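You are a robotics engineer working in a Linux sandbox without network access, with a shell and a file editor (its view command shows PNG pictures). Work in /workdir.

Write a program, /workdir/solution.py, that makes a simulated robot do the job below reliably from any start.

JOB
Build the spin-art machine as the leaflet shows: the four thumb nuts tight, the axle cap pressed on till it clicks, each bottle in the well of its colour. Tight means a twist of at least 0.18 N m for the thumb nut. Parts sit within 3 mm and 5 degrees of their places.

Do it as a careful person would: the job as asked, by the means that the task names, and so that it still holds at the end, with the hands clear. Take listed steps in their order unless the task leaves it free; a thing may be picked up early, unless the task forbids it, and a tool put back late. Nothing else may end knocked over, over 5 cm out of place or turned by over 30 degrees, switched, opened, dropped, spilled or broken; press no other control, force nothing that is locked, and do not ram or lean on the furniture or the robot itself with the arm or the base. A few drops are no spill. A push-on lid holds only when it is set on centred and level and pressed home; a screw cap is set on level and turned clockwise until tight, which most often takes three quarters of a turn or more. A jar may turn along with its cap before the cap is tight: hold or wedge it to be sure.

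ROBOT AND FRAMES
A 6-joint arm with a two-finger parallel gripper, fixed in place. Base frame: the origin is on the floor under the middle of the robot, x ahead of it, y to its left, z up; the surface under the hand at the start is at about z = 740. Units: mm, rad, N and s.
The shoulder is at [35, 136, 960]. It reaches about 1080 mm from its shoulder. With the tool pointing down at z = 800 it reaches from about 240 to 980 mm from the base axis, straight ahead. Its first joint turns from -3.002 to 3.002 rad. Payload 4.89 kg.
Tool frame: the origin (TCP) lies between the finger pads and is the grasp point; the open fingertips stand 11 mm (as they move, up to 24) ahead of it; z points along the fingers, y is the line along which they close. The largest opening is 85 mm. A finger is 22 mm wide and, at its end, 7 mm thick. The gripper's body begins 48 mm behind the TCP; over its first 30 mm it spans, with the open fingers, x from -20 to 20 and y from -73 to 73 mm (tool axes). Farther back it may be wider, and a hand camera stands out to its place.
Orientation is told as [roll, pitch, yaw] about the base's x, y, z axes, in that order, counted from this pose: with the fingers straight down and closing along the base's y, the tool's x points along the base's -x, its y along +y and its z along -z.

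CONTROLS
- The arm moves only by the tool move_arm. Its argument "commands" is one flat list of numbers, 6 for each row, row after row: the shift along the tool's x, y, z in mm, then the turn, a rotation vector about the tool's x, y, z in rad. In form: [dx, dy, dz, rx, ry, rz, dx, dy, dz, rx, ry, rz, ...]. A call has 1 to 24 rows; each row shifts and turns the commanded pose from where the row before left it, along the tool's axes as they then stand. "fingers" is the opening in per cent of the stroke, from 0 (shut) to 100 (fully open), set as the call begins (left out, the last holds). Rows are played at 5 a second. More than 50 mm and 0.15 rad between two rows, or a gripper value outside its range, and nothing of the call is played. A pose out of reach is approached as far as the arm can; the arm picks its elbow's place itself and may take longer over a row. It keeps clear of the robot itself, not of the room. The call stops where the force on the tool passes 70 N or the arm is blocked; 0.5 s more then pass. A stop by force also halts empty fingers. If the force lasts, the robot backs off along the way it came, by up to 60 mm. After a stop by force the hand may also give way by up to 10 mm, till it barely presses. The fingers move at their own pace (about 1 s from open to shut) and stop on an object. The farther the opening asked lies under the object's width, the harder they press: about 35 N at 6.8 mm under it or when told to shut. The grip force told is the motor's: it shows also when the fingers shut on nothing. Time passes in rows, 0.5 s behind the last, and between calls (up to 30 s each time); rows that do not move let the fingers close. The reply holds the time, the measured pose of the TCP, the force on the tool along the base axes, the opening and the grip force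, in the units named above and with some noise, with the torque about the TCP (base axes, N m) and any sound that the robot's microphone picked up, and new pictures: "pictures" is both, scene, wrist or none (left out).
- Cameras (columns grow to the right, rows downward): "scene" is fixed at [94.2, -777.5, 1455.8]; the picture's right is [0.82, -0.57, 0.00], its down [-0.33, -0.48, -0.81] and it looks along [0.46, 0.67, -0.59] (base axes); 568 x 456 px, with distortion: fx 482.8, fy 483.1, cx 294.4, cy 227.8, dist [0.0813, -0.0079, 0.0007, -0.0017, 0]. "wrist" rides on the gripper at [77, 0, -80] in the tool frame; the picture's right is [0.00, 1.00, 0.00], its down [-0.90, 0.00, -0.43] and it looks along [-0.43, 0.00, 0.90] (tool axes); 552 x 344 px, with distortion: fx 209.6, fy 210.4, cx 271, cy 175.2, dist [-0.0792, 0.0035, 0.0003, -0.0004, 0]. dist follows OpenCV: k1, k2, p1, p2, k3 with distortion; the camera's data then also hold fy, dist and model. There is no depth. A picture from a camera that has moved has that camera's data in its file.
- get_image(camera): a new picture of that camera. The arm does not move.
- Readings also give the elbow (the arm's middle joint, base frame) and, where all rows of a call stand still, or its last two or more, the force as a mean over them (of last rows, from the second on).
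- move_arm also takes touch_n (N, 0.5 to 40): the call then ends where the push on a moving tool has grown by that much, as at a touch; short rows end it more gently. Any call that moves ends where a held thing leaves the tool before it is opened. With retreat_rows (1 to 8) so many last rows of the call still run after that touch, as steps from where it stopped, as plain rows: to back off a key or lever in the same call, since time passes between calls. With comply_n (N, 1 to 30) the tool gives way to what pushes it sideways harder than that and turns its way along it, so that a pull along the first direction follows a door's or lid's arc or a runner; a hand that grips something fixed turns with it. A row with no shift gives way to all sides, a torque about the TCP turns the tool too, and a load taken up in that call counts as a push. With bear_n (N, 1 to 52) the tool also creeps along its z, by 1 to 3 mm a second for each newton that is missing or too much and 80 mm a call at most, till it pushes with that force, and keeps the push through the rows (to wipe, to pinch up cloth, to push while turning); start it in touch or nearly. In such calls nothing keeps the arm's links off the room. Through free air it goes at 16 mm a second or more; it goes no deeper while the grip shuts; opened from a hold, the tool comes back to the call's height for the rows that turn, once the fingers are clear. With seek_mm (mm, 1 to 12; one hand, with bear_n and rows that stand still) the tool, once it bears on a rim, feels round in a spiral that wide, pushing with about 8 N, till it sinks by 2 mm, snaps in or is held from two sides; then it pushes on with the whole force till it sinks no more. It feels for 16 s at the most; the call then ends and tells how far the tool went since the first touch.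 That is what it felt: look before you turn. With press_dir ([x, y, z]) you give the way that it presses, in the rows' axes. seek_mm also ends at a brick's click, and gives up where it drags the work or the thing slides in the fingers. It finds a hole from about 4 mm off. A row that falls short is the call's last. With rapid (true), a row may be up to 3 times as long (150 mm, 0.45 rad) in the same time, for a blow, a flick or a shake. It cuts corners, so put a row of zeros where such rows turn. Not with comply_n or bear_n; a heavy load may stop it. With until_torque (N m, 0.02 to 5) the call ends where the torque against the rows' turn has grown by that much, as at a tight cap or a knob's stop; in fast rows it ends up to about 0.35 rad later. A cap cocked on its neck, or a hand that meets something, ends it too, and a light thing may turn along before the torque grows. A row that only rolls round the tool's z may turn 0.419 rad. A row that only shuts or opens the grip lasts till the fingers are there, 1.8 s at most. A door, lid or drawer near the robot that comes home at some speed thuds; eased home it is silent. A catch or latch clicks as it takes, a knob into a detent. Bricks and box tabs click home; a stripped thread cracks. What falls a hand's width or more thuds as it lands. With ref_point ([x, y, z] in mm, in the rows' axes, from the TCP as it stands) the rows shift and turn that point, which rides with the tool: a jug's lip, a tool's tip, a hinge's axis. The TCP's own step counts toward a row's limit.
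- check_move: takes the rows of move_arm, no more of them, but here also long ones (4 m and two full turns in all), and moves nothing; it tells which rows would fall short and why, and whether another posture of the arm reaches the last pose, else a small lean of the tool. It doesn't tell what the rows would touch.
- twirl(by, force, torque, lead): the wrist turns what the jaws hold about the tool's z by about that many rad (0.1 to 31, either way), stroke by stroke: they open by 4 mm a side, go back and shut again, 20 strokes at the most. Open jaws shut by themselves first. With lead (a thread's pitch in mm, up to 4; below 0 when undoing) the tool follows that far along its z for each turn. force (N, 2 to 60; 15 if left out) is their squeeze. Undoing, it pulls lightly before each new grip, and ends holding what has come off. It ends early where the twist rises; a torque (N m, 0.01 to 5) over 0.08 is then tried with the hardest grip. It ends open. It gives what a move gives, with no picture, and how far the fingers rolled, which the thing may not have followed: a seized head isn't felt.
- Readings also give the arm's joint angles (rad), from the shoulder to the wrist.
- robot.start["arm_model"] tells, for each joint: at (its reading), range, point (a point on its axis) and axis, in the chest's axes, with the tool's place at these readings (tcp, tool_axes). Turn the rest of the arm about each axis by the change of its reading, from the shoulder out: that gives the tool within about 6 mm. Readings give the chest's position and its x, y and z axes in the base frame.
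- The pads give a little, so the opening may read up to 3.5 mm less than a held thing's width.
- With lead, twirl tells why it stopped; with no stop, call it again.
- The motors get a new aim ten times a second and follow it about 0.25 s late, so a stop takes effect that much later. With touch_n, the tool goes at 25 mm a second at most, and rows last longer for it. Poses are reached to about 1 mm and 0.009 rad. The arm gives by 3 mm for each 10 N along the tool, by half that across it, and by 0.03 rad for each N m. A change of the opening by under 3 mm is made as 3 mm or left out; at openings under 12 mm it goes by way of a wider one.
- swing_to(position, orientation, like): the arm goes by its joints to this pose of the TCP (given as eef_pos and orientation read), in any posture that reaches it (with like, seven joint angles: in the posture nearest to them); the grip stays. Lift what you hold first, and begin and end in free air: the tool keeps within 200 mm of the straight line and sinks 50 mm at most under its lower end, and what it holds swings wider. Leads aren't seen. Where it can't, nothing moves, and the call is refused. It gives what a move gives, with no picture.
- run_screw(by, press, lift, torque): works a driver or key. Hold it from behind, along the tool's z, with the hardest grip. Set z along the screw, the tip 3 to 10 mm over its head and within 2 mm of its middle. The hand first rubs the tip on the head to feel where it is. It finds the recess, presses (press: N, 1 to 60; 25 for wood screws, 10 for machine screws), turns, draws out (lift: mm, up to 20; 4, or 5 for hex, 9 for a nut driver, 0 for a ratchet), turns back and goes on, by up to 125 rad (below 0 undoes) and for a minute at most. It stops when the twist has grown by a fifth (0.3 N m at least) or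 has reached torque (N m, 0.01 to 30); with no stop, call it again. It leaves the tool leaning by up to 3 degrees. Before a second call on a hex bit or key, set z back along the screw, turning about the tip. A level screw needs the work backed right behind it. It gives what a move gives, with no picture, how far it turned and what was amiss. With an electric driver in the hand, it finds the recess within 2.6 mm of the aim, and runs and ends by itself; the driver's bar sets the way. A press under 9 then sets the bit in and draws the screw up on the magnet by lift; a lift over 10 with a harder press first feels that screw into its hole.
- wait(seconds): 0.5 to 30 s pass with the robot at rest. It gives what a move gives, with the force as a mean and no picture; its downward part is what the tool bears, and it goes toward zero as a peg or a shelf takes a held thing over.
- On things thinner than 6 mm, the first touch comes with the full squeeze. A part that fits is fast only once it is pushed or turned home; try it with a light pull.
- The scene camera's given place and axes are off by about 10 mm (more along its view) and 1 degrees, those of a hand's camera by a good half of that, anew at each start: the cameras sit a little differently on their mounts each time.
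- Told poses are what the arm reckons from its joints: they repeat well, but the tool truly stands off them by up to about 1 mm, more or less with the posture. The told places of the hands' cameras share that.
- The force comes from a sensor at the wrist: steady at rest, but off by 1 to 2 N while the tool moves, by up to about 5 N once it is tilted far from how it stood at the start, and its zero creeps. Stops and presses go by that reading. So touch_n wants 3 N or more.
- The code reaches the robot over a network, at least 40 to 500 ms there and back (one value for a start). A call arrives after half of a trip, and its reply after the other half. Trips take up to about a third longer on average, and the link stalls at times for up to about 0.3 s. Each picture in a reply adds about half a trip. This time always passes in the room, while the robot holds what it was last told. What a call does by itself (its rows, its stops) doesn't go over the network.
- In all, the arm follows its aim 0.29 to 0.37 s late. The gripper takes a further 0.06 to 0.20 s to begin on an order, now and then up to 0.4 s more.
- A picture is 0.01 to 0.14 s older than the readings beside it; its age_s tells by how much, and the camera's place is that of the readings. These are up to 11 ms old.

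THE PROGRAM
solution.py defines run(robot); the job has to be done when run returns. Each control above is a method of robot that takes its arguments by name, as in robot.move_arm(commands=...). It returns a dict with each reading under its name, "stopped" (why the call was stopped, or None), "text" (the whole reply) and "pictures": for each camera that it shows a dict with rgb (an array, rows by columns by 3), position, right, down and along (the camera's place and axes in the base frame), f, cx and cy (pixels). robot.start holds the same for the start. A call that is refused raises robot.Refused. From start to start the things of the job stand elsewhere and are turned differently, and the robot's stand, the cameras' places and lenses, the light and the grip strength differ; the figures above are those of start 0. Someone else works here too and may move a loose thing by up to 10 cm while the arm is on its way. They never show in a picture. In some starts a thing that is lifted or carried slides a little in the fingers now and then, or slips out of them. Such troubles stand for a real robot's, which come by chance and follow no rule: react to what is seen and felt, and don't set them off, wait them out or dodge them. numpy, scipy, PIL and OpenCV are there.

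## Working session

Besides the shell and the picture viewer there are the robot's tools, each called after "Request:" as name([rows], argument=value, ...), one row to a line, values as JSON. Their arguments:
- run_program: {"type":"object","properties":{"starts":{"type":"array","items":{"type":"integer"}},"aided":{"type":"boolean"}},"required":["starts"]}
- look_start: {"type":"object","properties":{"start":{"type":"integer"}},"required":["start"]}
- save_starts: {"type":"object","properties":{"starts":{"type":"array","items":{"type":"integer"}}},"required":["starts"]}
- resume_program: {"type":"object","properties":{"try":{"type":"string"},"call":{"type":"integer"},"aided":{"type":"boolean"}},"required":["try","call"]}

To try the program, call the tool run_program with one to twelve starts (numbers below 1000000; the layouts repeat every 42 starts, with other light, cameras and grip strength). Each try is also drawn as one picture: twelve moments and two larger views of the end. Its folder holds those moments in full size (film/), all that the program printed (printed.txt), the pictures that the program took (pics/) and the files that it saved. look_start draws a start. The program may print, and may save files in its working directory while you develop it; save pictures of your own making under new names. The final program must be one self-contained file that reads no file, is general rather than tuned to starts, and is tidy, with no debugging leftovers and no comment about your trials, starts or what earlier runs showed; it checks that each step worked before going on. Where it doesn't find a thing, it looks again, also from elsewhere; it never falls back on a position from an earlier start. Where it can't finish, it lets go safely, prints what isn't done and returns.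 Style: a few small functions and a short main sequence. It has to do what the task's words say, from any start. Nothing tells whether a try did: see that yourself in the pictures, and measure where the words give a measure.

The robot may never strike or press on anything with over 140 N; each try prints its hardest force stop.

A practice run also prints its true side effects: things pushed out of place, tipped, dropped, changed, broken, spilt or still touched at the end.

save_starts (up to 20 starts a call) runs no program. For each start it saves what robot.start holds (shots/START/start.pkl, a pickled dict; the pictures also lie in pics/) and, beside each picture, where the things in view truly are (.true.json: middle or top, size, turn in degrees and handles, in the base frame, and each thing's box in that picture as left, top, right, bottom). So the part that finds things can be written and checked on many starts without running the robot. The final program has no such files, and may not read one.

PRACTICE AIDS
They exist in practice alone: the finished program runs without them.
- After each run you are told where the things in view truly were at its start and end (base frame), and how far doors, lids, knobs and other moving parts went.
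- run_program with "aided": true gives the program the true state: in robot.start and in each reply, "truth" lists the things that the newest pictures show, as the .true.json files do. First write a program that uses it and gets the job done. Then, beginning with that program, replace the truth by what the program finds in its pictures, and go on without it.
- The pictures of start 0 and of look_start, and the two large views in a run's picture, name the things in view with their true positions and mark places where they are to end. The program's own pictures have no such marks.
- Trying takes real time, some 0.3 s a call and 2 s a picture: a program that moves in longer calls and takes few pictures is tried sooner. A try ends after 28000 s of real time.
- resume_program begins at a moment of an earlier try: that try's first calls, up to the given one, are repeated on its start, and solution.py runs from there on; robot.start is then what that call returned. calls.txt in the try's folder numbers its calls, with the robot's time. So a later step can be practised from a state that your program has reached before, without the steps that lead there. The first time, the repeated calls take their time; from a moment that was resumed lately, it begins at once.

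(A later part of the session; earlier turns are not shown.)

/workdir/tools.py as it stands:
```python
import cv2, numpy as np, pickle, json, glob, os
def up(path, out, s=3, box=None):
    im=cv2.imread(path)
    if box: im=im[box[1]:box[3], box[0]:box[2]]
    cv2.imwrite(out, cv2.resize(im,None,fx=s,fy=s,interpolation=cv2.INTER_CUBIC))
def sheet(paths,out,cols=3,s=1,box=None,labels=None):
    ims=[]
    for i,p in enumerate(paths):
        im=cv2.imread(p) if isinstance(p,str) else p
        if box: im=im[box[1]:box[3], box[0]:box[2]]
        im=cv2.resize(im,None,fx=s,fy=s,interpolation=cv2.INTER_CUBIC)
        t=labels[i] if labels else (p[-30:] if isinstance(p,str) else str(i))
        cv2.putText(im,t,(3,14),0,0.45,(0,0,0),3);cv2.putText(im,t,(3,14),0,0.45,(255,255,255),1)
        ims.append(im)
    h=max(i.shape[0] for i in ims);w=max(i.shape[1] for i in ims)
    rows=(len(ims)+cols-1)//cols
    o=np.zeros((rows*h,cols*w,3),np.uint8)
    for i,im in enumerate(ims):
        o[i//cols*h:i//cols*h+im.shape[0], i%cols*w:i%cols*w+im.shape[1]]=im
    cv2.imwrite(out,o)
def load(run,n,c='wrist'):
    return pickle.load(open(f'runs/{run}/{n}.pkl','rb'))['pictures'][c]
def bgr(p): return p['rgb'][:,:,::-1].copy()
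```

```bash
cd /workdir; cat src/p5.py src/dev.py exp/e6.py; cat dv.py
```

```text
# ---------------------------------------------------------------- the job

GAP = 10
ON_TABLE = (2, 2, 0, 0, 0, .1)
IN_HAND = (.4, 1.5, 3, .01, .03, .02)


class Trouble(Exception):
    """A step went wrong."""


def grip_pose(part, grip, lean=0.0):
    x, y, turn, width = grip
    between_pads = carry(part.pose, (x, y, part.kind.tip + 8 * np.cos(lean) + 11 * abs(np.sin(lean))))
    return hand(*between_pads, heading(part.pose) + turn, lean) @ frame(z=8 - finger_length(width))


def hover_pose(pose):
    return raised(pose, max(TABLE + 118 - pose[2, 3], 55))


def best_seat(room, kind, seat, held):
    """The cost and the pose of the tool that puts a held part on its seat with the most room."""
    turns = np.arange(0, 6.2, kind.period or PI / 6)
    poses = [seat @ frame(turn=turn) @ np.linalg.inv(held) for turn in turns]
    return min(((room.cost(pose) + .3 * abs(posture(pose)[2]) + 1e6 * (not within_reach(pose)), pose)
                for pose in poses), key=lambda option: option[0])


class Builder:
    def __init__(self, robot):
        self.arm, self.bench = Arm(robot), None
        self.say = robot.say

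    def travel(self, goal, **options):
        """Goes up, back from the leaflet, across and down to a pose."""
        def gate(pose):
            x, y = self.bench.board[:2, 3]
            shift = min(x + 60 - pose[0, 3], 0), np.clip(pose[1, 3], y - 250, y + 250) - pose[1, 3]
            return frame(*shift) @ pose

        start, end = (raised(pose, max(CRUISE - pose[2, 3], 0)) for pose in (self.arm.pose, goal))
        path = [hover_pose(self.arm.pose)] * int(self.arm.pose[2, 3] < TABLE + 110)
        if apart(start, end) > 25 or np.abs(start - end)[:3, :3].max() > .2:
            path += [drawn_in(pose) for pose in (start, gate(start), gate(end), end)]
        stopped = self.arm.move(*path, goal, **options)
        if stopped:
            raise Trouble(stopped)

    def find_board(self):
        for x, y in ((560, 130), (680, 130), (560, -100), (560, 350), (440, 130)):
            self.arm.move(hand(x, y, 1100), opening=85)
            board = rough_board(self.arm.look())
            if board is not None:
                return board
        raise Trouble('the board is not to be seen')

    def calibrate(self):
        """Finds the board and the camera's true place on the hand. Gives the pictures of the whole table."""
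        arm = self.arm
        self.bench = Bench(self.find_board())
        wide, close = self.look_around(), []
        x, y = self.bench.board[:2, 3]
        for z, yaw in ((1000, 0), (890, 0), (890, 1.3), (890, 2.4), (890, -1.3)):
            arm.move(hand(x, y, z, yaw), rest=1)
            close.append(arm.look())
        board, arm.trim, _ = fit_board(wide + close, self.bench.board, arm.trim, calibrate=True)
        collars = [sum(view.read(view.colour('brass'), view.project(carry(pose, ring(8, AROUND, 9, *AXLE)))).sum()
                       for view in close) for pose in (board, board @ frame(turn=PI))]
        board = board @ frame(turn=PI * np.argmax(collars))
        board[2, 3] = self.feel_height(board @ frame(-20, 45))
        self.bench.board, arm.trim, agree = fit_board(wide + close, board, arm.trim, calibrate=True)
        self.say('board', self.bench.board[:3, 3], np.degrees(heading(self.bench.board)), arm.trim, agree, collars)
        if agree < 400:
            raise Trouble('the board is not seen well enough')
        return wide

    def feel_height(self, spot_pose):
        above = hand(*spot_pose[:3, 3], wrap(heading(spot_pose) + PI / 2, PI)) @ frame(z=-finger_length(0))
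        self.arm.move(raised(above, 100), raised(above, 14), opening=0)
        touched = self.arm.move(raised(above, -8), step=1, touch_n=4)
        height = self.arm.pose[2, 3] - finger_length(0)
        self.arm.move(raised(above, 100))
        if not touched:
            raise Trouble('the board is not felt')
        return height

    def look_around(self):
        x, y = self.bench.board[:2, 3]
        views = []
        for dx, dy in ((-200, 0), (-200, 300), (50, 330), (50, 0), (50, -330), (-200, -300)):
            self.arm.move(hover_pose(self.arm.pose) if self.arm.pose[2, 3] < 900 else self.arm.pose,
                          drawn_in(hand(x + dx, y + dy, 1020)), opening=85)
            views.append(self.arm.look())
        return views

    def plan_grip(self, part, seat):
        """The grip and lean with the most room, upright if the arm reaches that far."""
        room = Room(self.bench.heights(without=part), part.kind.grips[0][3] + GAP)
        for leans in ([0.0], np.radians(np.r_[-55:-4:5, 5:25:5])):
            options = []
            for grip in part.kind.grips:
                for lean in leans:
                    pose = grip_pose(part, grip, lean)
                    if within_reach(pose) and within_reach(hover_pose(pose)):
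                        cost = room.cost(pose) + .3 * abs(posture(pose)[2]) + 10 * abs(lean)
                        options.append((cost, grip, lean))
            options = sorted(options)[:16]
            if options and options[0][0] < MARGINS[0]:
                break
        if not options:
            raise Trouble(f'the {part.name} is out of reach')

        def total(option):
            cost, grip, lean = option
            held = np.linalg.inv(grip_pose(part, grip)) @ part.pose
            return cost + (0 if lean else .2 * best_seat(room, part.kind, seat, held)[0])

        best = min(options, key=total)
        self.say('plan', part.name, part.pose[:2, 3], 'cost', round(best[0], 1), round(total(best), 1), np.array(best[1]), np.degrees(best[2]))
        return best[1:]

    def sight(self, part):
        """Looks at a loose part from where the hand is and updates its pose. Tells whether it was seen."""
        view = self.arm.look()
        taken = self.bench.heights(without=part) > TABLE + 17
        found = sightings(part.kind, [view], self.bench.table,
                          lambda xy: (np.hypot(*(xy - part.pose[:2, 3]).T) < 190) & ~taken[cells(xy)], 1)
        self.say('sight', [(p[:2, 3], round(s, 2)) for p, s in found])
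        pose, score = max(found, key=lambda f: f[1] - apart(f[0], part.pose) / 400, default=(None, 0))
        if score < 1.1:
            return None
        pose = fit([view], part.kind.tubes, pose, ON_TABLE)[0]
        part.pose, share = fit([view], part.kind.tubes, best_turn(view, part.kind, pose), ON_TABLE, (1.5, 1.5))
        self.say('fit', part.pose[:3, 3], round(np.degrees(heading(part.pose)), 1), round(share, 2))
        return view

    def pick(self, part, seat):
        """Takes a loose part. Gives its pose in the tool's frame and whether the hand leans."""
        arm = self.arm
        for _ in range(4):
            grip, lean = self.plan_grip(part, seat)
            expected = grip_pose(part, grip, lean)
            self.travel(hover_pose(expected), opening=grip[3] + GAP)
            above = self.sight(part)
            if above is None:
                raise Trouble(f'the {part.name} is not where it was')
            turn = stance(expected)[3] - heading(part.pose)
            grip = min((g for g in part.kind.grips), key=lambda g: abs(wrap(g[2] - turn))
                       + apart(grip_pose(part, g, lean), expected) / 100)
            pose = grip_pose(part, grip, lean)
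            if apart(pose, expected) < 8:
                break
        arm.move(hover_pose(pose), raised(pose, part.kind.tubes[-1].top + 8 - part.kind.tip))
        if arm.move(pose, step=4, touch_n=5):
            raise Trouble(f'the fingers met something beside the {part.name}')
        old = part.pose
        part.pose, share = fit([above, arm.look()], part.kind.tubes, part.pose, (1, 1, 1.5, 0, 0, .03))
        self.say('close', (part.pose - old)[:3, 3], 'tool', (np.linalg.inv(arm.pose) @ part.pose)[:3, 3], 'turn', round(np.degrees(wrap(heading(part.pose) - heading(old))), 2), round(share, 2))
        held = np.linalg.inv(arm.pose) @ part.pose
        arm.move(rest=3, opening=grip[3] - (3 if 'bottle' in part.name else 8))
        self.say('width', arm.width, 'for', grip[3], 'err', stance(arm.pose) - stance(pose))
        if abs(arm.width - grip[3]) > 3.5:
            raise Trouble(f'the {part.name} is not in the fingers')
        return held, lean != 0

    def let_go(self, gap=7):
        self.arm.move(rest=3, opening=max(self.arm.width + 1.5 + gap, 13))
        self.arm.move(raised(self.arm.pose, 30), step=10)

    def set_aside(self, part, held):
        """Puts a held part down on a free spot where the hand can take it upright."""
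        arm = self.arm
        heights = self.bench.heights(without=part)
        room = Room(heights, arm.width + GAP)
        size = max(np.hypot(tube.x, tube.y) + tube.r for tube in part.kind.tubes)
        size = np.hypot(*PLATE) - 25 if part.name == 'cover' else size
        spots = cell_points(self.bench.table)[::8, ::8].reshape(-1, 3)
        space = (cv2.distanceTransform(np.uint8(heights == 0), cv2.DIST_L2, 5) * CELL - size)[cells(spots)]
        out = np.hypot(*(spots - SHOULDER)[:, :2].T)
        fine = (spots[:, 0] > 380) & (out < 800) & (space > 20)
        rating = np.linalg.norm(spots - self.bench.board[:3, 3], axis=1) - 6 * np.minimum(space, 50)
        for x, y, z in spots[fine][rating[fine].argsort()]:
            bearing = [np.arctan2(*(p - SHOULDER[:2])[::-1]) for p in (np.array([x, y]), part.pose[:2, 3])]
            place = frame(x, y, z, heading(part.pose) + bearing[0] - bearing[1])
            pose = place @ np.linalg.inv(held)
            if within_reach(pose) and room.cost(pose) < 5:
                break
        else:
            raise Trouble('there is no free spot on the table')
        self.say('aside', place[:2, 3])
        self.travel(raised(pose, 12))
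        arm.move(raised(pose, -4), step=1, touch_n=3)
        self.say('gap', arm.pose[2, 3] - pose[2, 3])
        self.let_go(GAP)
        part.pose = place

    def in_hand(self, part, held):
        arm = self.arm
        view = arm.look()
        pose, share = fit([view], part.kind.tubes, arm.pose @ held, IN_HAND, (6, 4, 2.5, 1.5, 1.5), carry(arm.pose, (0, 0, 12)))
        now = np.linalg.inv(arm.pose) @ pose
        self.say('in hand', now[:3, 3], 'change', (now - held)[:3, 3], np.degrees(Rotation.from_matrix((now @ np.linalg.inv(held))[:3, :3]).as_rotvec()), round(share, 2))
        return now

    def mount(self, step):
        arm, bench = self.arm, self.bench
        seat = bench.board @ frame(*step.place, step.seat)
        part = min((p for p in bench.loose if p.name == step.name), key=lambda p: apart(p.pose, seat))
        held, leaning = self.pick(part, seat)
        if leaning:
            self.set_aside(part, held)
            held, leaning = self.pick(part, seat)
        room = Room(bench.heights(without=part), arm.width + 8)
        cost, pose = best_seat(room, part.kind, seat, held)
        self.travel(raised(pose, 90 - step.seat))
        seat, held = pose @ held, self.in_hand(part, held)
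        self.held = held
        pose = seat @ np.linalg.inv(held)
        if step.name != 'cover':
            pose = hand(*stance(pose)[:4])
            pose = frame(*(seat - pose @ held)[:3, 3]) @ pose
        depth = step.entry - step.seat
        arm.settle(raised(pose, depth + 4), carry(held, (140, 0, 0)) if step.name == 'cover' else (0, 0, 0))
        self.say('seat cost', round(cost, 1), 'err', stance(arm.pose) - stance(raised(pose, depth + 4)))
        arm.move(raised(arm.pose, pose[2, 3] - arm.pose[2, 3] - 3), step=2, touch_n=6)
        gap = arm.pose[2, 3] - pose[2, 3]
        self.say('RESULT', step.name, 'gap', round(gap, 1))
        for _ in range(3):
            if gap < 1.5 or step.name in ('thumb nut', 'axle cap'):
                break
            arm.move(rest=2, bear_n=10, seek_mm=3)
            gap = arm.pose[2, 3] - pose[2, 3]
            self.say('SEEK gap', round(gap, 1), (arm.pose - pose)[:2, 3], arm.reply['stopped'])
        self.finish(step, part, pose, gap)
        part.pose = seat
        bench.loose.remove(part)
        bench.mounted.append(part)
        arm.move(raised(hand(*stance(pose)[:4]), 70))
        seen, share = fit([arm.look()], part.kind.tubes, part.pose, ON_TABLE)
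        self.say('after', (np.linalg.inv(bench.board) @ seen)[:2, 3] - step.place, round(np.degrees(wrap(heading(seen) - heading(part.pose))), 1), round(share, 2))

    def finish(self, step, part, pose, gap):
        arm = self.arm
        if step.name == 'thumb nut':
            for _ in range(4):
                z = arm.pose[2, 3]
                arm.note(arm.robot.twirl(by=31, force=15, torque=.25, lead=1))
                self.say('TWIRL gap', round(arm.pose[2, 3] - pose[2, 3], 1), arm.reply['stopped'], arm.reply['text'][-300:])
                if arm.reply['stopped'] or arm.pose[2, 3] - pose[2, 3] < 1:
                    break
        if step.name == 'axle cap':
            arm.move(rest=10, bear_n=20)
            self.say('PRESS gap', round(arm.pose[2, 3] - pose[2, 3], 1), arm.reply['text'][-200:])
            self.let_go()
            top = hand(*carry(pose @ self.held, (0, 0, 15 + finger_length(0))), stance(pose)[3])
            arm.move(raised(top, 20), opening=0)
            arm.move(raised(top, -3), step=2, touch_n=4)
            self.say('top gap', round(arm.pose[2, 3] - top[2, 3], 1))
            arm.move(rest=15, bear_n=50)
            self.say('top gap', round(arm.pose[2, 3] - top[2, 3], 1), arm.reply['text'][-200:])
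            arm.move(raised(top, 20))
            return
        self.let_go()




class Log:
    """dev only: prints every call and keeps replies with pictures"""
    def __init__(s,robot): s.r=robot; s.start=robot.start; s.Refused=robot.Refused; s.n=0; s.f=open('log.txt','w')
    def __getattr__(s,name):
        def call(**k):
            import pickle
            r=getattr(s.r,name)(**k); s.n+=1
            kk={a:(round(b,2) if isinstance(b,float) else b) for a,b in k.items() if a!='commands'}
            t=r['text'].split('\n')
            extra=[l for l in t if not l.startswith('stopped in') and not any(l.startswith(p) for p in('clock','eef_pos','orientation','ft_force','wrist_torque','width','gripper_force','joint','elbow','mean force','chest'))]
            print(f"#{s.n} {name} n={len(k.get('commands',[]))//6} {kk} -> t={r.get('clock')} p={r.get('eef_pos')} o={r.get('orientation')} F={r.get('mean force') or r.get('ft_force')} T={r.get('wrist_torque')} w={r.get('width')} g={r.get('gripper_force')} stop={r['stopped']} {' | '.join(extra)[:400]}",file=s.f,flush=True)
            if r.get('pictures'): pickle.dump(dict(r),open(f'r{s.n}.pkl','wb'))
            return r
        return call
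    def say(s,*a): print('   ',*a,file=s.f,flush=True)
np.set_printoptions(precision=2,suppress=True,linewidth=200)
def run(robot):
    robot=Log(robot);B=Builder(robot)
    views=B.calibrate();B.bench.survey(views,[s.name for s in STEPS])
    for step in STEPS:
        robot.say('=====',step.name)
        try: B.mount(step)
        except Trouble as e: robot.say('TROUBLE',e);break
import sys,pickle,json,time,re,glob
for k in range(1,6): exec(open(f'/workdir/src/p{k}.py').read())
from tools import sheet
np.set_printoptions(precision=2,suppress=True,linewidth=200)
def rep(run,n): return pickle.load(open(f'/workdir/runs/{run}/r{n}.pkl','rb'))
def nums(s): return np.array([float(x) for x in re.findall(r'-?\d+\.?\d*(?:e-?\d+)?',s)])
def info(run):
    l=[l for l in open(f'/workdir/runs/{run}/log.txt') if l.strip().startswith('board')][0];x=nums(l.split('np.')[0])
    return frame(*x[:3],np.radians(x[3])),x[4:10]
def marks(run,key):
    """(last picture number, step name, line) for log lines starting with key"""
    out=[];n=0;name=''
    for l in open(f'/workdir/runs/{run}/log.txt'):
        if l.startswith('#') and 'pictures' in l[:90]: n=int(l[1:].split()[0])
        t=l.strip()
        if t.startswith('====='): name=t[6:]
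        if t.startswith(key): out.append((n,name,t))
    return out
def draw(v,tubes,pose,w=380,pad=10,gain=True,dots=True):
    P,_=outline(tubes,carry(np.linalg.inv(pose),v.eye));uv=v.project(carry(pose,P));ok=v.read(v.free,uv)>0
    lo=np.clip(uv.min(0)-pad,0,[540,330]).astype(int);hi=np.clip(uv.max(0)+pad,lo+8,[551,343]).astype(int)
    s=w/(hi-lo).max();im=v.picture['rgb'][lo[1]:hi[1],lo[0]:hi[0],::-1].astype(np.float32)
    im=np.uint8(255*np.clip(im/np.percentile(im,99.5),0,1)**.7);im=cv2.resize(im,None,fx=s,fy=s,interpolation=cv2.INTER_CUBIC)
    if dots:
      for p,o in zip(uv,ok): cv2.circle(im,tuple(np.round(((p-lo+0.5)*s-0.5)*4).astype(int)),3,(255,255,0) if o else (255,0,255),-1,cv2.LINE_AA,2)
    return im
```

View /workdir/start0/pics/000_scene.png

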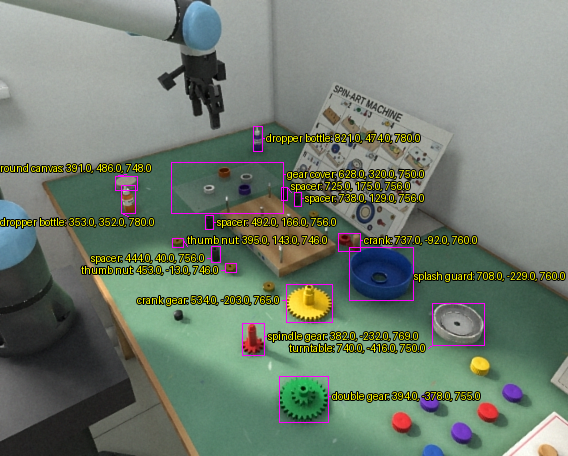

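```bash
cd /workdir; ls runs/011_start0 | head -20; ls runs/011_start0/film; grep -v '^#' runs/011_start0/log.txt | cut -c1-220 | head -120
```

```text
calls.txt
film
film.png
log.txt
pics
printed.txt
r10.pkl
r104.pkl
r106.pkl
r109.pkl
r112.pkl
r119.pkl
r12.pkl
r121.pkl
r124.pkl
r127.pkl
r136.pkl
r138.pkl
r14.pkl
r141.pkl
00_0s.png
01_45s.png
02_79s.png
03_119s.png
04_155s.png
05_221s.png
06_285s.png
07_408s.png
08_525s.png
09_756s.png
10_889s.png
11_1013s.png
    board [608.63  39.86 768.92] -90.05411087241369 [-6.74  1.56  2.18  0.1   0.47  1.76] 1251 [np.float32(0.0), np.float32(155.52444)]
    ===== double gear
    plan double gear [ 395.54 -378.56] cost 0.1 0.6 [ 0.    0.    5.59 17.2 ] 0.0
    sight [(array([ 394.96, -378.46]), np.float64(1.38))]
    fit [ 394.9  -378.75  740.92] 72.4 0.69
    close [-0.15  0.29  0.64] tool [ 1.1   0.62 43.04] turn -0.01 0.67
    width 17.6 for 17.2 err [ 0.4  -0.65 -0.56  0.    0.   -0.01]
    in hand [ 0.23  0.41 43.74] change [-0.87 -0.21  0.7 ] [ 0.02 -1.07  0.16] 0.64
    seat cost 1213.7 err [-0.21  0.2   0.14  0.   -0.   -0.  ]
    RESULT double gear gap 0.1
    after [-0.39 -0.25] -0.0 0.69
    ===== spindle gear
    plan spindle gear [ 383.97 -233.55] cost 0.0 0.9 [ 0.    0.    5.24 16.  ] 0.0
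    sight [(array([ 385.18, -232.64]), np.float64(1.32))]
    fit [ 383.54 -231.48  740.92] 21.2 0.51
    close [-0.01  0.06  0.64] tool [ 0.6   0.29 49.84] turn 0.47 0.53
    width 15.6 for 16 err [ 0.06 -0.42  0.32 -0.    0.   -0.  ]
    in hand [ 2.18  1.78 52.47] change [1.58 1.49 2.63] [-0.13  2.2   0.37] 0.43
    seat cost 7.6 err [ 0.26 -0.24  0.32 -0.   -0.    0.  ]
    RESULT spindle gear gap 27.0
    SEEK gap 2.0 [ 0.26 -2.34] stopped in row 2: it sank and bears again, or is held from two sides; the commanded pose is now the measured one
    SEEK gap 1.8 [-0.94 -2.74] stopped in row 2: it sank and bears again, or is held from two sides; the commanded pose is now the measured one
    SEEK gap 2.1 [-1.34 -0.94] stopped in row 2: it sank and bears again, or is held from two sides; the commanded pose is now the measured one
    after [ 0.   -1.61] -1.9 0.47
    ===== crank gear
    plan crank gear [ 534.44 -202.79] cost 0.0 0.5 [ 0.    0.    5.59 21.8 ] 0.0
    sight [(array([ 535.25, -202.97]), np.float64(1.33))]
    fit [ 535.21 -203.22  740.92] 52.2 0.72
    close [-0.45  0.03  1.09] tool [ 0.86 -0.14 38.8 ] turn 0.05 0.71
    width 21.4 for 21.8 err [ 0.39 -0.28 -0.11 -0.   -0.   -0.01]
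    in hand [ 0.75  0.76 38.9 ] change [-0.11  0.9   0.1 ] [-0.03  0.13  0.09] 0.64
    seat cost 3.3 err [-0.23 -0.2  -0.41  0.    0.    0.  ]
    RESULT crank gear gap 61.6
    SEEK gap 1.7 [-0.53  1.7 ] stopped in row 2: it sank and bears again, or is held from two sides; the commanded pose is now the measured one
    SEEK gap 1.7 [-0.73  0.8 ] stopped in row 2: it sank and bears again, or is held from two sides; the commanded pose is now the measured one
    SEEK gap 1.5 [-2.43  1.1 ] stopped in row 2: it sank and bears again, or is held from two sides; the commanded pose is now the measured one
    after [-0.83 -1.55] -0.3 0.63
    ===== spacer
    plan spacer [739.16 129.12] cost 0.1 0.7 [ 0.    0.    5.93 17.6 ] 0.0
    sight [(array([739.36, 128.58]), np.float64(1.76)), (array([734.25, 182.95]), np.float64(0.97))]
    fit [739.36 128.55 740.92] -8.3 0.72
    close [-0.22  0.21  1.14] tool [ 0.5   0.01 34.44] turn -0.0 0.68
    width 17.6 for 17.6 err [ 0.24  0.05 -0.55  0.   -0.    0.  ]
    in hand [ 1.42  1.24 35.07] change [0.92 1.24 0.63] [-0.36  2.6   0.02] 0.76
    seat cost 3.5 err [ 0.7   0.07  0.02 -0.   -0.    0.01]
    RESULT spacer gap 48.6
    SEEK gap 0.0 [-2.4   0.87] stopped in row 2: it sank and bears again, or is held from two sides; the commanded pose is now the measured one
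    after [-0.05  0.26] 0.0 0.55
    ===== spacer
    plan spacer [492.51 166.39] cost 0.0 0.6 [ 0.    0.    0.17 17.6 ] 0.0
    sight [(array([492.96, 166.72]), np.float64(1.59)), (array([446.25,  28.6 ]), np.float64(1.04))]
    fit [492.92 166.67 740.92] -9.5 0.56
    close [0.1  0.06 0.66] tool [-0.17  0.02 35.43] turn -0.0 0.52
    width 17.9 for 17.6 err [-0.02 -0.07 -0.15 -0.    0.    0.  ]
    in hand [-0.96  0.89 36.06] change [-0.79  0.87  0.63] [ 0.08 -0.63  0.  ] 0.67
    seat cost 3.4 err [0.25 0.19 0.12 0.   0.   0.  ]
    RESULT spacer gap 46.4
    SEEK gap -0.4 [-5.25  2.19] stopped in row 2: it sank and bears again, or is held from two sides; the commanded pose is now the measured one
    after [-1.89 -0.67] 0.3 0.44
    ===== spacer
    plan spacer [444.94  40.47] cost 0.0 0.7 [ 0.    0.    5.93 17.6 ] 0.0
    sight [(array([444.76,  40.36]), np.float64(1.61)), (array([567.59, 184.08]), np.float64(1.37)), (array([301.3 , -76.45]), np.float64(0.95))]
    fit [444.69  40.33 740.92] -7.8 0.61
    close [0.18 0.19 0.6 ] tool [ 0.27  0.11 35.08] turn -0.0 0.58
    width 17.6 for 17.6 err [ 0.51 -0.03 -0.55 -0.   -0.    0.  ]
    in hand [-0.15  0.74 35.38] change [-0.42  0.63  0.3 ] [-0.08 -0.43  0.  ] 0.72
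    seat cost 3.5 err [-0.04  0.18 -0.4  -0.   -0.   -0.  ]
    RESULT spacer gap 48.8
    SEEK gap 0.7 [-2.74  2.28] stopped in row 2: it sank and bears again, or is held from two sides; the commanded pose is now the measured one
    after [-2.53 -1.88] 4.9 0.47
    ===== spacer
    plan spacer [725.87 174.59] cost 0.0 0.6 [ 0.    0.    0.17 17.6 ] 0.0
    sight [(array([726.02, 174.27]), np.float64(1.86))]
    fit [726.03 174.28 740.92] -5.8 0.86
    close [-0.18  0.03  0.73] tool [ 0.27  0.03 35.86] turn -0.0 0.73
    width 17.6 for 17.6 err [ 0.17  0.02  0.35  0.01 -0.    0.  ]
    in hand [-0.72  0.9  35.81] change [-0.98  0.88 -0.05] [ 0.21 -1.41  0.01] 0.7
    seat cost 3.4 err [ 0.01 -0.03 -0.32 -0.01 -0.01 -0.  ]
    RESULT spacer gap 48.8
    SEEK gap 48.9 [ 2.81 -0.03] None
    SEEK gap 0.7 [ 6.91 -1.23] stopped in row 2: it sank and bears again, or is held from two sides; the commanded pose is now the measured one
    after [1.79 0.38] -11.2 0.59
    ===== cover
    plan cover [628.3  319.23] cost 0.4 0.4 [-60.     0.     1.57  29.6 ] 0.0
    sight [(array([628.1 , 319.35]), np.float64(1.58))]
    fit [628.12 319.27 740.92] -0.4 0.59
    close [-0.52 -0.37  1.43] tool [  0.35 -60.1   27.55] turn 0.07 0.59
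    width 30.0 for 29.6 err [-0.62 -0.11 -0.13 -0.    0.   -0.  ]
    in hand [ -0.35 -58.77  27.56] change [-0.7   1.33  0.01] [ 0.04 -0.78 -0.13] 0.57
    seat cost 2.5 err [ 0.18 -0.02 -0.21  0.01 -0.    0.  ]
    RESULT cover gap 25.8
    SEEK gap 18.7 [-3.42  2.08] stopped in row 2: it sank and bears again, or is held from two sides; the commanded pose is now the measured one
    SEEK gap 0.5 [-5.92  3.98] stopped in row 2: it sank and bears again, or is held from two sides; the commanded pose is now the measured one
    after [-0.96 -0.81] 0.6 0.21
    ===== thumb nut
    plan thumb nut [737.46  50.64] cost 0.0 8.1 [ 0.  0.  0. 26.] 0.0
    sight [(array([737.25,  50.56]), np.float64(1.81))]
    fit [737.29  50.58 740.92] -3.4 0.81
    close [-0.27  0.21  1.03] tool [-0.22 -0.05 26.26] turn -0.0 0.74
    width 25.4 for 26 err [-0.49  0.22 -0.49  0.01  0.    0.  ]
    in hand [ 0.31  0.71 26.05] change [ 0.53  0.76 -0.21] [ 0.19  2.1  -0.02] 0.66
    seat cost 159.4 err [-0.12  0.11  0.54  0.01  0.    0.  ]
    RESULT thumb nut gap 13.3
    TWIRL gap 10.6 the grip shut on nothing 07, -0.02]
width: 0.0
gripper_force: 24.7
joint angles: [-0.358, 0.492, 0.0, 1.777, 2.272, 1.564, -0.534]
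elbow: [250.1, -64.2, 1335.1]
chest position: [0.2, 0.0, 959.9]
chest axes: [[1.0, 0.0, 0.0], [0.0, 1.0, 0.0], [0.0, 0.0, 1.0]]
fingers rolled: 2.967
strokes: 2
stopped: the grip shut on nothing
    after [ 0.5  -0.99] -0.4 0.3
    ===== thumb nut
    plan thumb nut [396.06 143.8 ] cost 0.9 0.9 [ 0.  0.  0. 26.] -5.0
    sight [(array([395.9 , 143.71]), np.float64(1.78)), (array([454.3 , -12.91]), np.float64(1.68))]
    fit [395.91 143.71 740.92] -5.0 0.8
    close [ 0.34  0.34 -0.04] tool [-0.98  1.03 28.24] turn -0.0 0.76
    width 26.1 for 26 err [ 0.32 -0.69 -0.45 -0.    0.    0.  ]
```

```bash
cd /workdir; cat runs/011_start0/printed.txt | cut -c1-400 | tail -20; grep -n -B6 -A3 "left the tool" runs/011_start0/log.txt | cut -c1-330; grep -v '^#' runs/011_start0/log.txt | cut -c1-200 | tail -82 | grep -v -E '^(width|grip|joint|elbow|chest|fingers|strokes|stopped)'
```

```text
670-#392 move_arm n=2 {} -> t=1003.3 p=[353.9, 352.4, 852.4] o=[-0.005, -0.002, 0.463] F=[-0.9, -0.7, 0.5] T=[0.11, -0.12, 0.03] w=35.5 g=0.0 stop=None 
671-#393 move_arm n=15 {'touch_n': 5} -> t=1007.1 p=[354.6, 352.7, 795.5] o=[0.003, 0.003, 0.463] F=[-1.0, -0.6, 1.5] T=[0.09, -0.13, 0.03] w=35.5 g=0.1 stop=None 
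672-#394 move_arm n=1 {'pictures': 'wrist'} -> t=1008.1 p=[354.5, 352.7, 795.5] o=[0.003, 0.003, 0.463] F=[-0.88, -0.55, 1.21] T=[0.08, -0.13, 0.03] w=35.5 g=0.1 stop=None 
673-    close [-0.31 -0.17  0.89] tool [ 0.74 -0.28 53.7 ] turn -0.0 0.62
674-#395 move_arm n=3 {'fingers': 28.24} -> t=1010.2 p=[354.5, 352.7, 795.5] o=[0.003, 0.003, 0.463] F=[-0.89, -0.56, 1.21] T=[0.08, -0.09, 0.03] w=26.9 g=19.9 stop=None 
675-    width 26.9 for 27 err [ 0.45  0.34  0.78  0.   -0.    0.  ]
676:#396 move_arm n=21 {} -> t=1012.7 p=[381.5, 264.5, 954.4] o=[0.007, 0.001, 0.357] F=[-0.7, -0.5, 0.1] T=[0.08, -0.1, 0.0] w=24.6 g=0.1 stop=stopped in row 9: the held thing left the tool; the commanded pose is now the measured one heard: thud, thud
677:    TROUBLE stopped in row 9: the held thing left the tool; the commanded pose is now the measured one
    seat cost 22645.5 err [0.96 0.13 0.23 0.   0.   0.  ]
    RESULT turntable gap 9.4
    SEEK gap 1.5 [2.56 3.43] stopped in row 2: it sank and bears again, or is held from two sides; the commanded pose is now the measured one
    SEEK gap -3.6 [0.06 7.33] stopped in row 2: it sank and bears again, or is held from two sides; the commanded pose is now the measured one
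    after [-0.44 -1.07] 11.3 0.37
    ===== canvas
    plan canvas [391.25 485.86] cost 0.0 3341.2 [ 0.   0.   0.7 56. ] 0.0
    sight [(array([391.75, 485.75]), np.float64(1.88)), (array([463.5 , 636.73]), np.float64(0.82)), (array([206.64, 531.11]), np.float64(0.77)), (array([330.19, 632.44]), np.float64(0.75))]
    fit [391.75 485.78 740.92] 3.4 0.85
    close [-0.36 -0.09  0.94] tool [-0.17  0.09 24.35] turn -0.01 0.8
    width 55.4 for 56 err [-0.35 -0.38  0.1  -0.    0.   -0.  ]
    in hand [ 0.61  0.08 22.83] change [ 0.78 -0.01 -1.51] [-0.21 -5.06 -0.09] 0.5
    seat cost 17005.0 err [-0.2   0.21  0.45  0.    0.   -0.  ]
    RESULT canvas gap 16.3
    SEEK gap 14.4 [-0.5   0.21] None
    SEEK gap 12.3 [-2.1   1.21] None
    SEEK gap 11.7 [-2.8   6.11] None
    after [-1.87 -0.75] -0.0 0.37
    ===== crank
    plan crank [735.84 -77.96] cost 1406.4 1406.4 [ 0  0  0 30] -55.0
    sight [(array([737.23, -80.83]), np.float64(1.78))]
    fit [737.24 -80.87 740.92] -83.8 0.76
    close [ 0.06 -0.26  0.68] tool [-14.87   0.22  25.31] turn -0.17 0.75
    width 30.0 for 30 err [-0.33  0.26  0.94  0.01 -0.    0.01]
    aside [422.  32.]
    gap 0.08492292986102257
    plan crank [422.  32.] cost 1.1 1.1 [ 0  0  0 30] -5.0
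    sight [(array([422.38,  35.59]), np.float64(1.64))]
    fit [422.4   35.6  740.92] -74.3 0.74
    close [-0.06 -0.52  0.55] tool [-1.53  0.45 26.6 ] turn 0.74 0.64
    width 30.0 for 30 err [-0.57  0.01 -1.17 -0.    0.   -0.  ]
    in hand [-2.82  1.33 27.98] change [-1.29  0.88  1.38] [-0.09 -1.43  1.21] 0.67
    seat cost 88.3 err [-0.63  0.03 -0.5  -0.    0.   -0.  ]
    RESULT crank gap 15.6
    SEEK gap 11.6 [-4.13  0.33] stopped in row 2: it sank and bears again, or is held from two sides; the commanded pose is now the measured one
    SEEK gap 1.1 [-3.73 -0.07] stopped in row 2: it sank and bears again, or is held from two sides; the commanded pose is now the measured one
    after [-0.89 -2.49] 2.6 0.28
    ===== axle cap
    plan axle cap [299.02 -81.23] cost 4.4 4.4 [ 0.    0.    5.59 17.6 ] -25.0
    sight [(array([300.27, -81.78]), np.float64(1.93)), (array([ 164.09, -202.27]), np.float64(0.93)), (array([ 197.47, -107.31]), np.float64(0.85)), (array([ 165.31, -167.09]), np.float64(0.8))]
    fit [300.26 -81.79 740.92] -11.8 0.94
    close [ 0.21  0.11 -0.5 ] tool [-6.18  0.08 31.15] turn 0.0 0.91
    width 17.6 for 17.6 err [ 0.53 -0.44 -0.13 -0.    0.01  0.  ]
    aside [454. -32.]
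    gap -0.29934947828303393
    plan axle cap [454. -32.] cost 0.0 8.0 [ 0.    0.    5.93 17.6 ] 0.0
    sight [(array([452.82, -30.53]), np.float64(1.93)), (array([ 600.67, -100.71]), np.float64(1.59))]
    fit [452.81 -30.54 740.92] 0.0 0.93
    close [-0.09  0.1   0.72] tool [ 0.88  0.3  27.26] turn -0.0 0.77
    width 17.9 for 17.6 err [ 0.69 -0.26 -0.25  0.    0.   -0.01]
    in hand [ 0.37  0.09 29.23] change [-0.51 -0.21  1.97] [-0.28 -0.61  0.01] 0.8
    seat cost 72.6 err [ 0.01 -0.08  0.25 -0.   -0.   -0.  ]
    RESULT axle cap gap 9.9
    PRESS gap 8.8 .504]
    top gap -3.6
    top gap -4.8 lbow: [194.0, -31.9, 1362.0]
    after [1.25 0.9 ] 6.9 0.46
    ===== purple bottle
    plan purple bottle [823.08 473.44] cost 0.0 0.1 [ 0.    0.    0.52 27.  ] 0.0
    sight [(array([823.78, 473.38]), np.float64(1.46))]
    fit [823.93 473.52 740.92] -0.0 0.62
    close [-0.26  0.    1.11] tool [ 0.26  0.56 52.17] turn -0.0 0.56
    width 26.9 for 27 err [ 0.47 -0.02 -0.52  0.   -0.01 -0.01]
    in hand [ 0.15  0.55 51.67] change [-0.12 -0.01 -0.5 ] [-0.21 -0.43 -0.01] 0.54
    seat cost 1.1 err [-0.01 -0.21  0.21  0.    0.    0.  ]
    RESULT purple bottle gap 16.9
    SEEK gap 1.1 [-2.91  3.89] stopped in row 2: it sank and bears again, or is held from two sides; the commanded pose is now the measured one
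    after [-0.28 -1.04] 0.1 0.22
    ===== orange bottle
    plan orange bottle [353.65 351.49] cost 0.0 0.0 [ 0.    0.    0.52 27.  ] 0.0
    sight [(array([354.02, 352.32]), np.float64(1.5))]
    fit [354.05 352.36 740.92] 6.5 0.71
    close [-0.31 -0.17  0.89] tool [ 0.74 -0.28 53.7 ] turn -0.0 0.62
    width 26.9 for 27 err [ 0.45  0.34  0.78  0.   -0.    0.  ]
    TROUBLE stopped in row 9: the held thing left the tool; the commanded pose is now the measured one
```

```bash
cd /workdir; cat o10.py; cat o7.py; cat tools.py | head -40; python - <<'E'
import pickle
r=pickle.load(open('runs/011_start0/r104.pkl','rb'))
print({k:v for k,v in r.items() if k not in('pictures','text')})
print(r['text'])
E
```

```text
from dv import *
run='011_start0';b,trim=info(run)
for n,name,t in marks(run,'after')+marks(run,'in hand'):
    v=View(rep(run,n),trim);B,_,k=fit_board([v],b,trim);print(n,name,B[:2,3],np.degrees(heading(B)).round(2),k,end=' | ')
from dv import *
run=sys.argv[1];key=sys.argv[2];sel=eval(sys.argv[3]);M=marks(run,key)
M=[M[i] for i in sel]
sheet([rep(run,n)['pictures']['wrist']['rgb'][...,::-1].copy() for n,_,_ in M],'v/a.png',3,labels=[f'{n} {a}' for n,a,_ in M])
import cv2, numpy as np, pickle, json, glob, os
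def up(path, out, s=3, box=None):
    im=cv2.imread(path)
    if box: im=im[box[1]:box[3], box[0]:box[2]]
    cv2.imwrite(out, cv2.resize(im,None,fx=s,fy=s,interpolation=cv2.INTER_CUBIC))
def sheet(paths,out,cols=3,s=1,box=None,labels=None):
    ims=[]
    for i,p in enumerate(paths):
        im=cv2.imread(p) if isinstance(p,str) else p
        if box: im=im[box[1]:box[3], box[0]:box[2]]
        im=cv2.resize(im,None,fx=s,fy=s,interpolation=cv2.INTER_CUBIC)
        t=labels[i] if labels else (p[-30:] if isinstance(p,str) else str(i))
        cv2.putText(im,t,(3,14),0,0.45,(0,0,0),3);cv2.putText(im,t,(3,14),0,0.45,(255,255,255),1)
        ims.append(im)
    h=max(i.shape[0] for i in ims);w=max(i.shape[1] for i in ims)
    rows=(len(ims)+cols-1)//cols
    o=np.zeros((rows*h,cols*w,3),np.uint8)
    for i,im in enumerate(ims):
        o[i//cols*h:i//cols*h+im.shape[0], i%cols*w:i%cols*w+im.shape[1]]=im
    cv2.imwrite(out,o)
def load(run,n,c='wrist'):
    return pickle.load(open(f'runs/{run}/{n}.pkl','rb'))['pictures'][c]
def bgr(p): return p['rgb'][:,:,::-1].copy()
{'stopped': None, 'clock': 239.6, 'eef_pos': [672.7, -84.2, 874.5], 'orientation': [0.003, 0.0, -0.176], 'ft_force': [0.0, 0.6, -0.6], 'mean force': [-0.01, 0.64, -0.58], 'wrist_torque': [-0.1, 0.01, 0.02], 'width': 26.9, 'gripper_force': 0.0, 'joint angles': [-0.356, 0.449, 0.0, 1.738, 2.185, 1.567, -0.182], 'elbow': [235.1, -57.9, 1343.2], "joints allow a turn about the tool's z of": [3.142, -2.793], 'chest position': [0.2, 0.0, 959.9], 'chest axes': [[1.0, 0.0, 0.0], [0.0, 1.0, 0.0], [0.0, 0.0, 1.0]]}
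clock: 239.6
eef_pos: [672.7, -84.2, 874.5]
orientation: [0.003, 0.0, -0.176]
ft_force: [0.0, 0.6, -0.6]
mean force: [-0.01, 0.64, -0.58]
wrist_torque: [-0.1, 0.01, 0.02]
width: 26.9
gripper_force: 0.0
joint angles: [-0.356, 0.449, 0.0, 1.738, 2.185, 1.567, -0.182]
elbow: [235.1, -57.9, 1343.2]
joints allow a turn about the tool's z of: [3.142, -2.793]
chest position: [0.2, 0.0, 959.9]
chest axes: [[1.0, 0.0, 0.0], [0.0, 1.0, 0.0], [0.0, 0.0, 1.0]]
```

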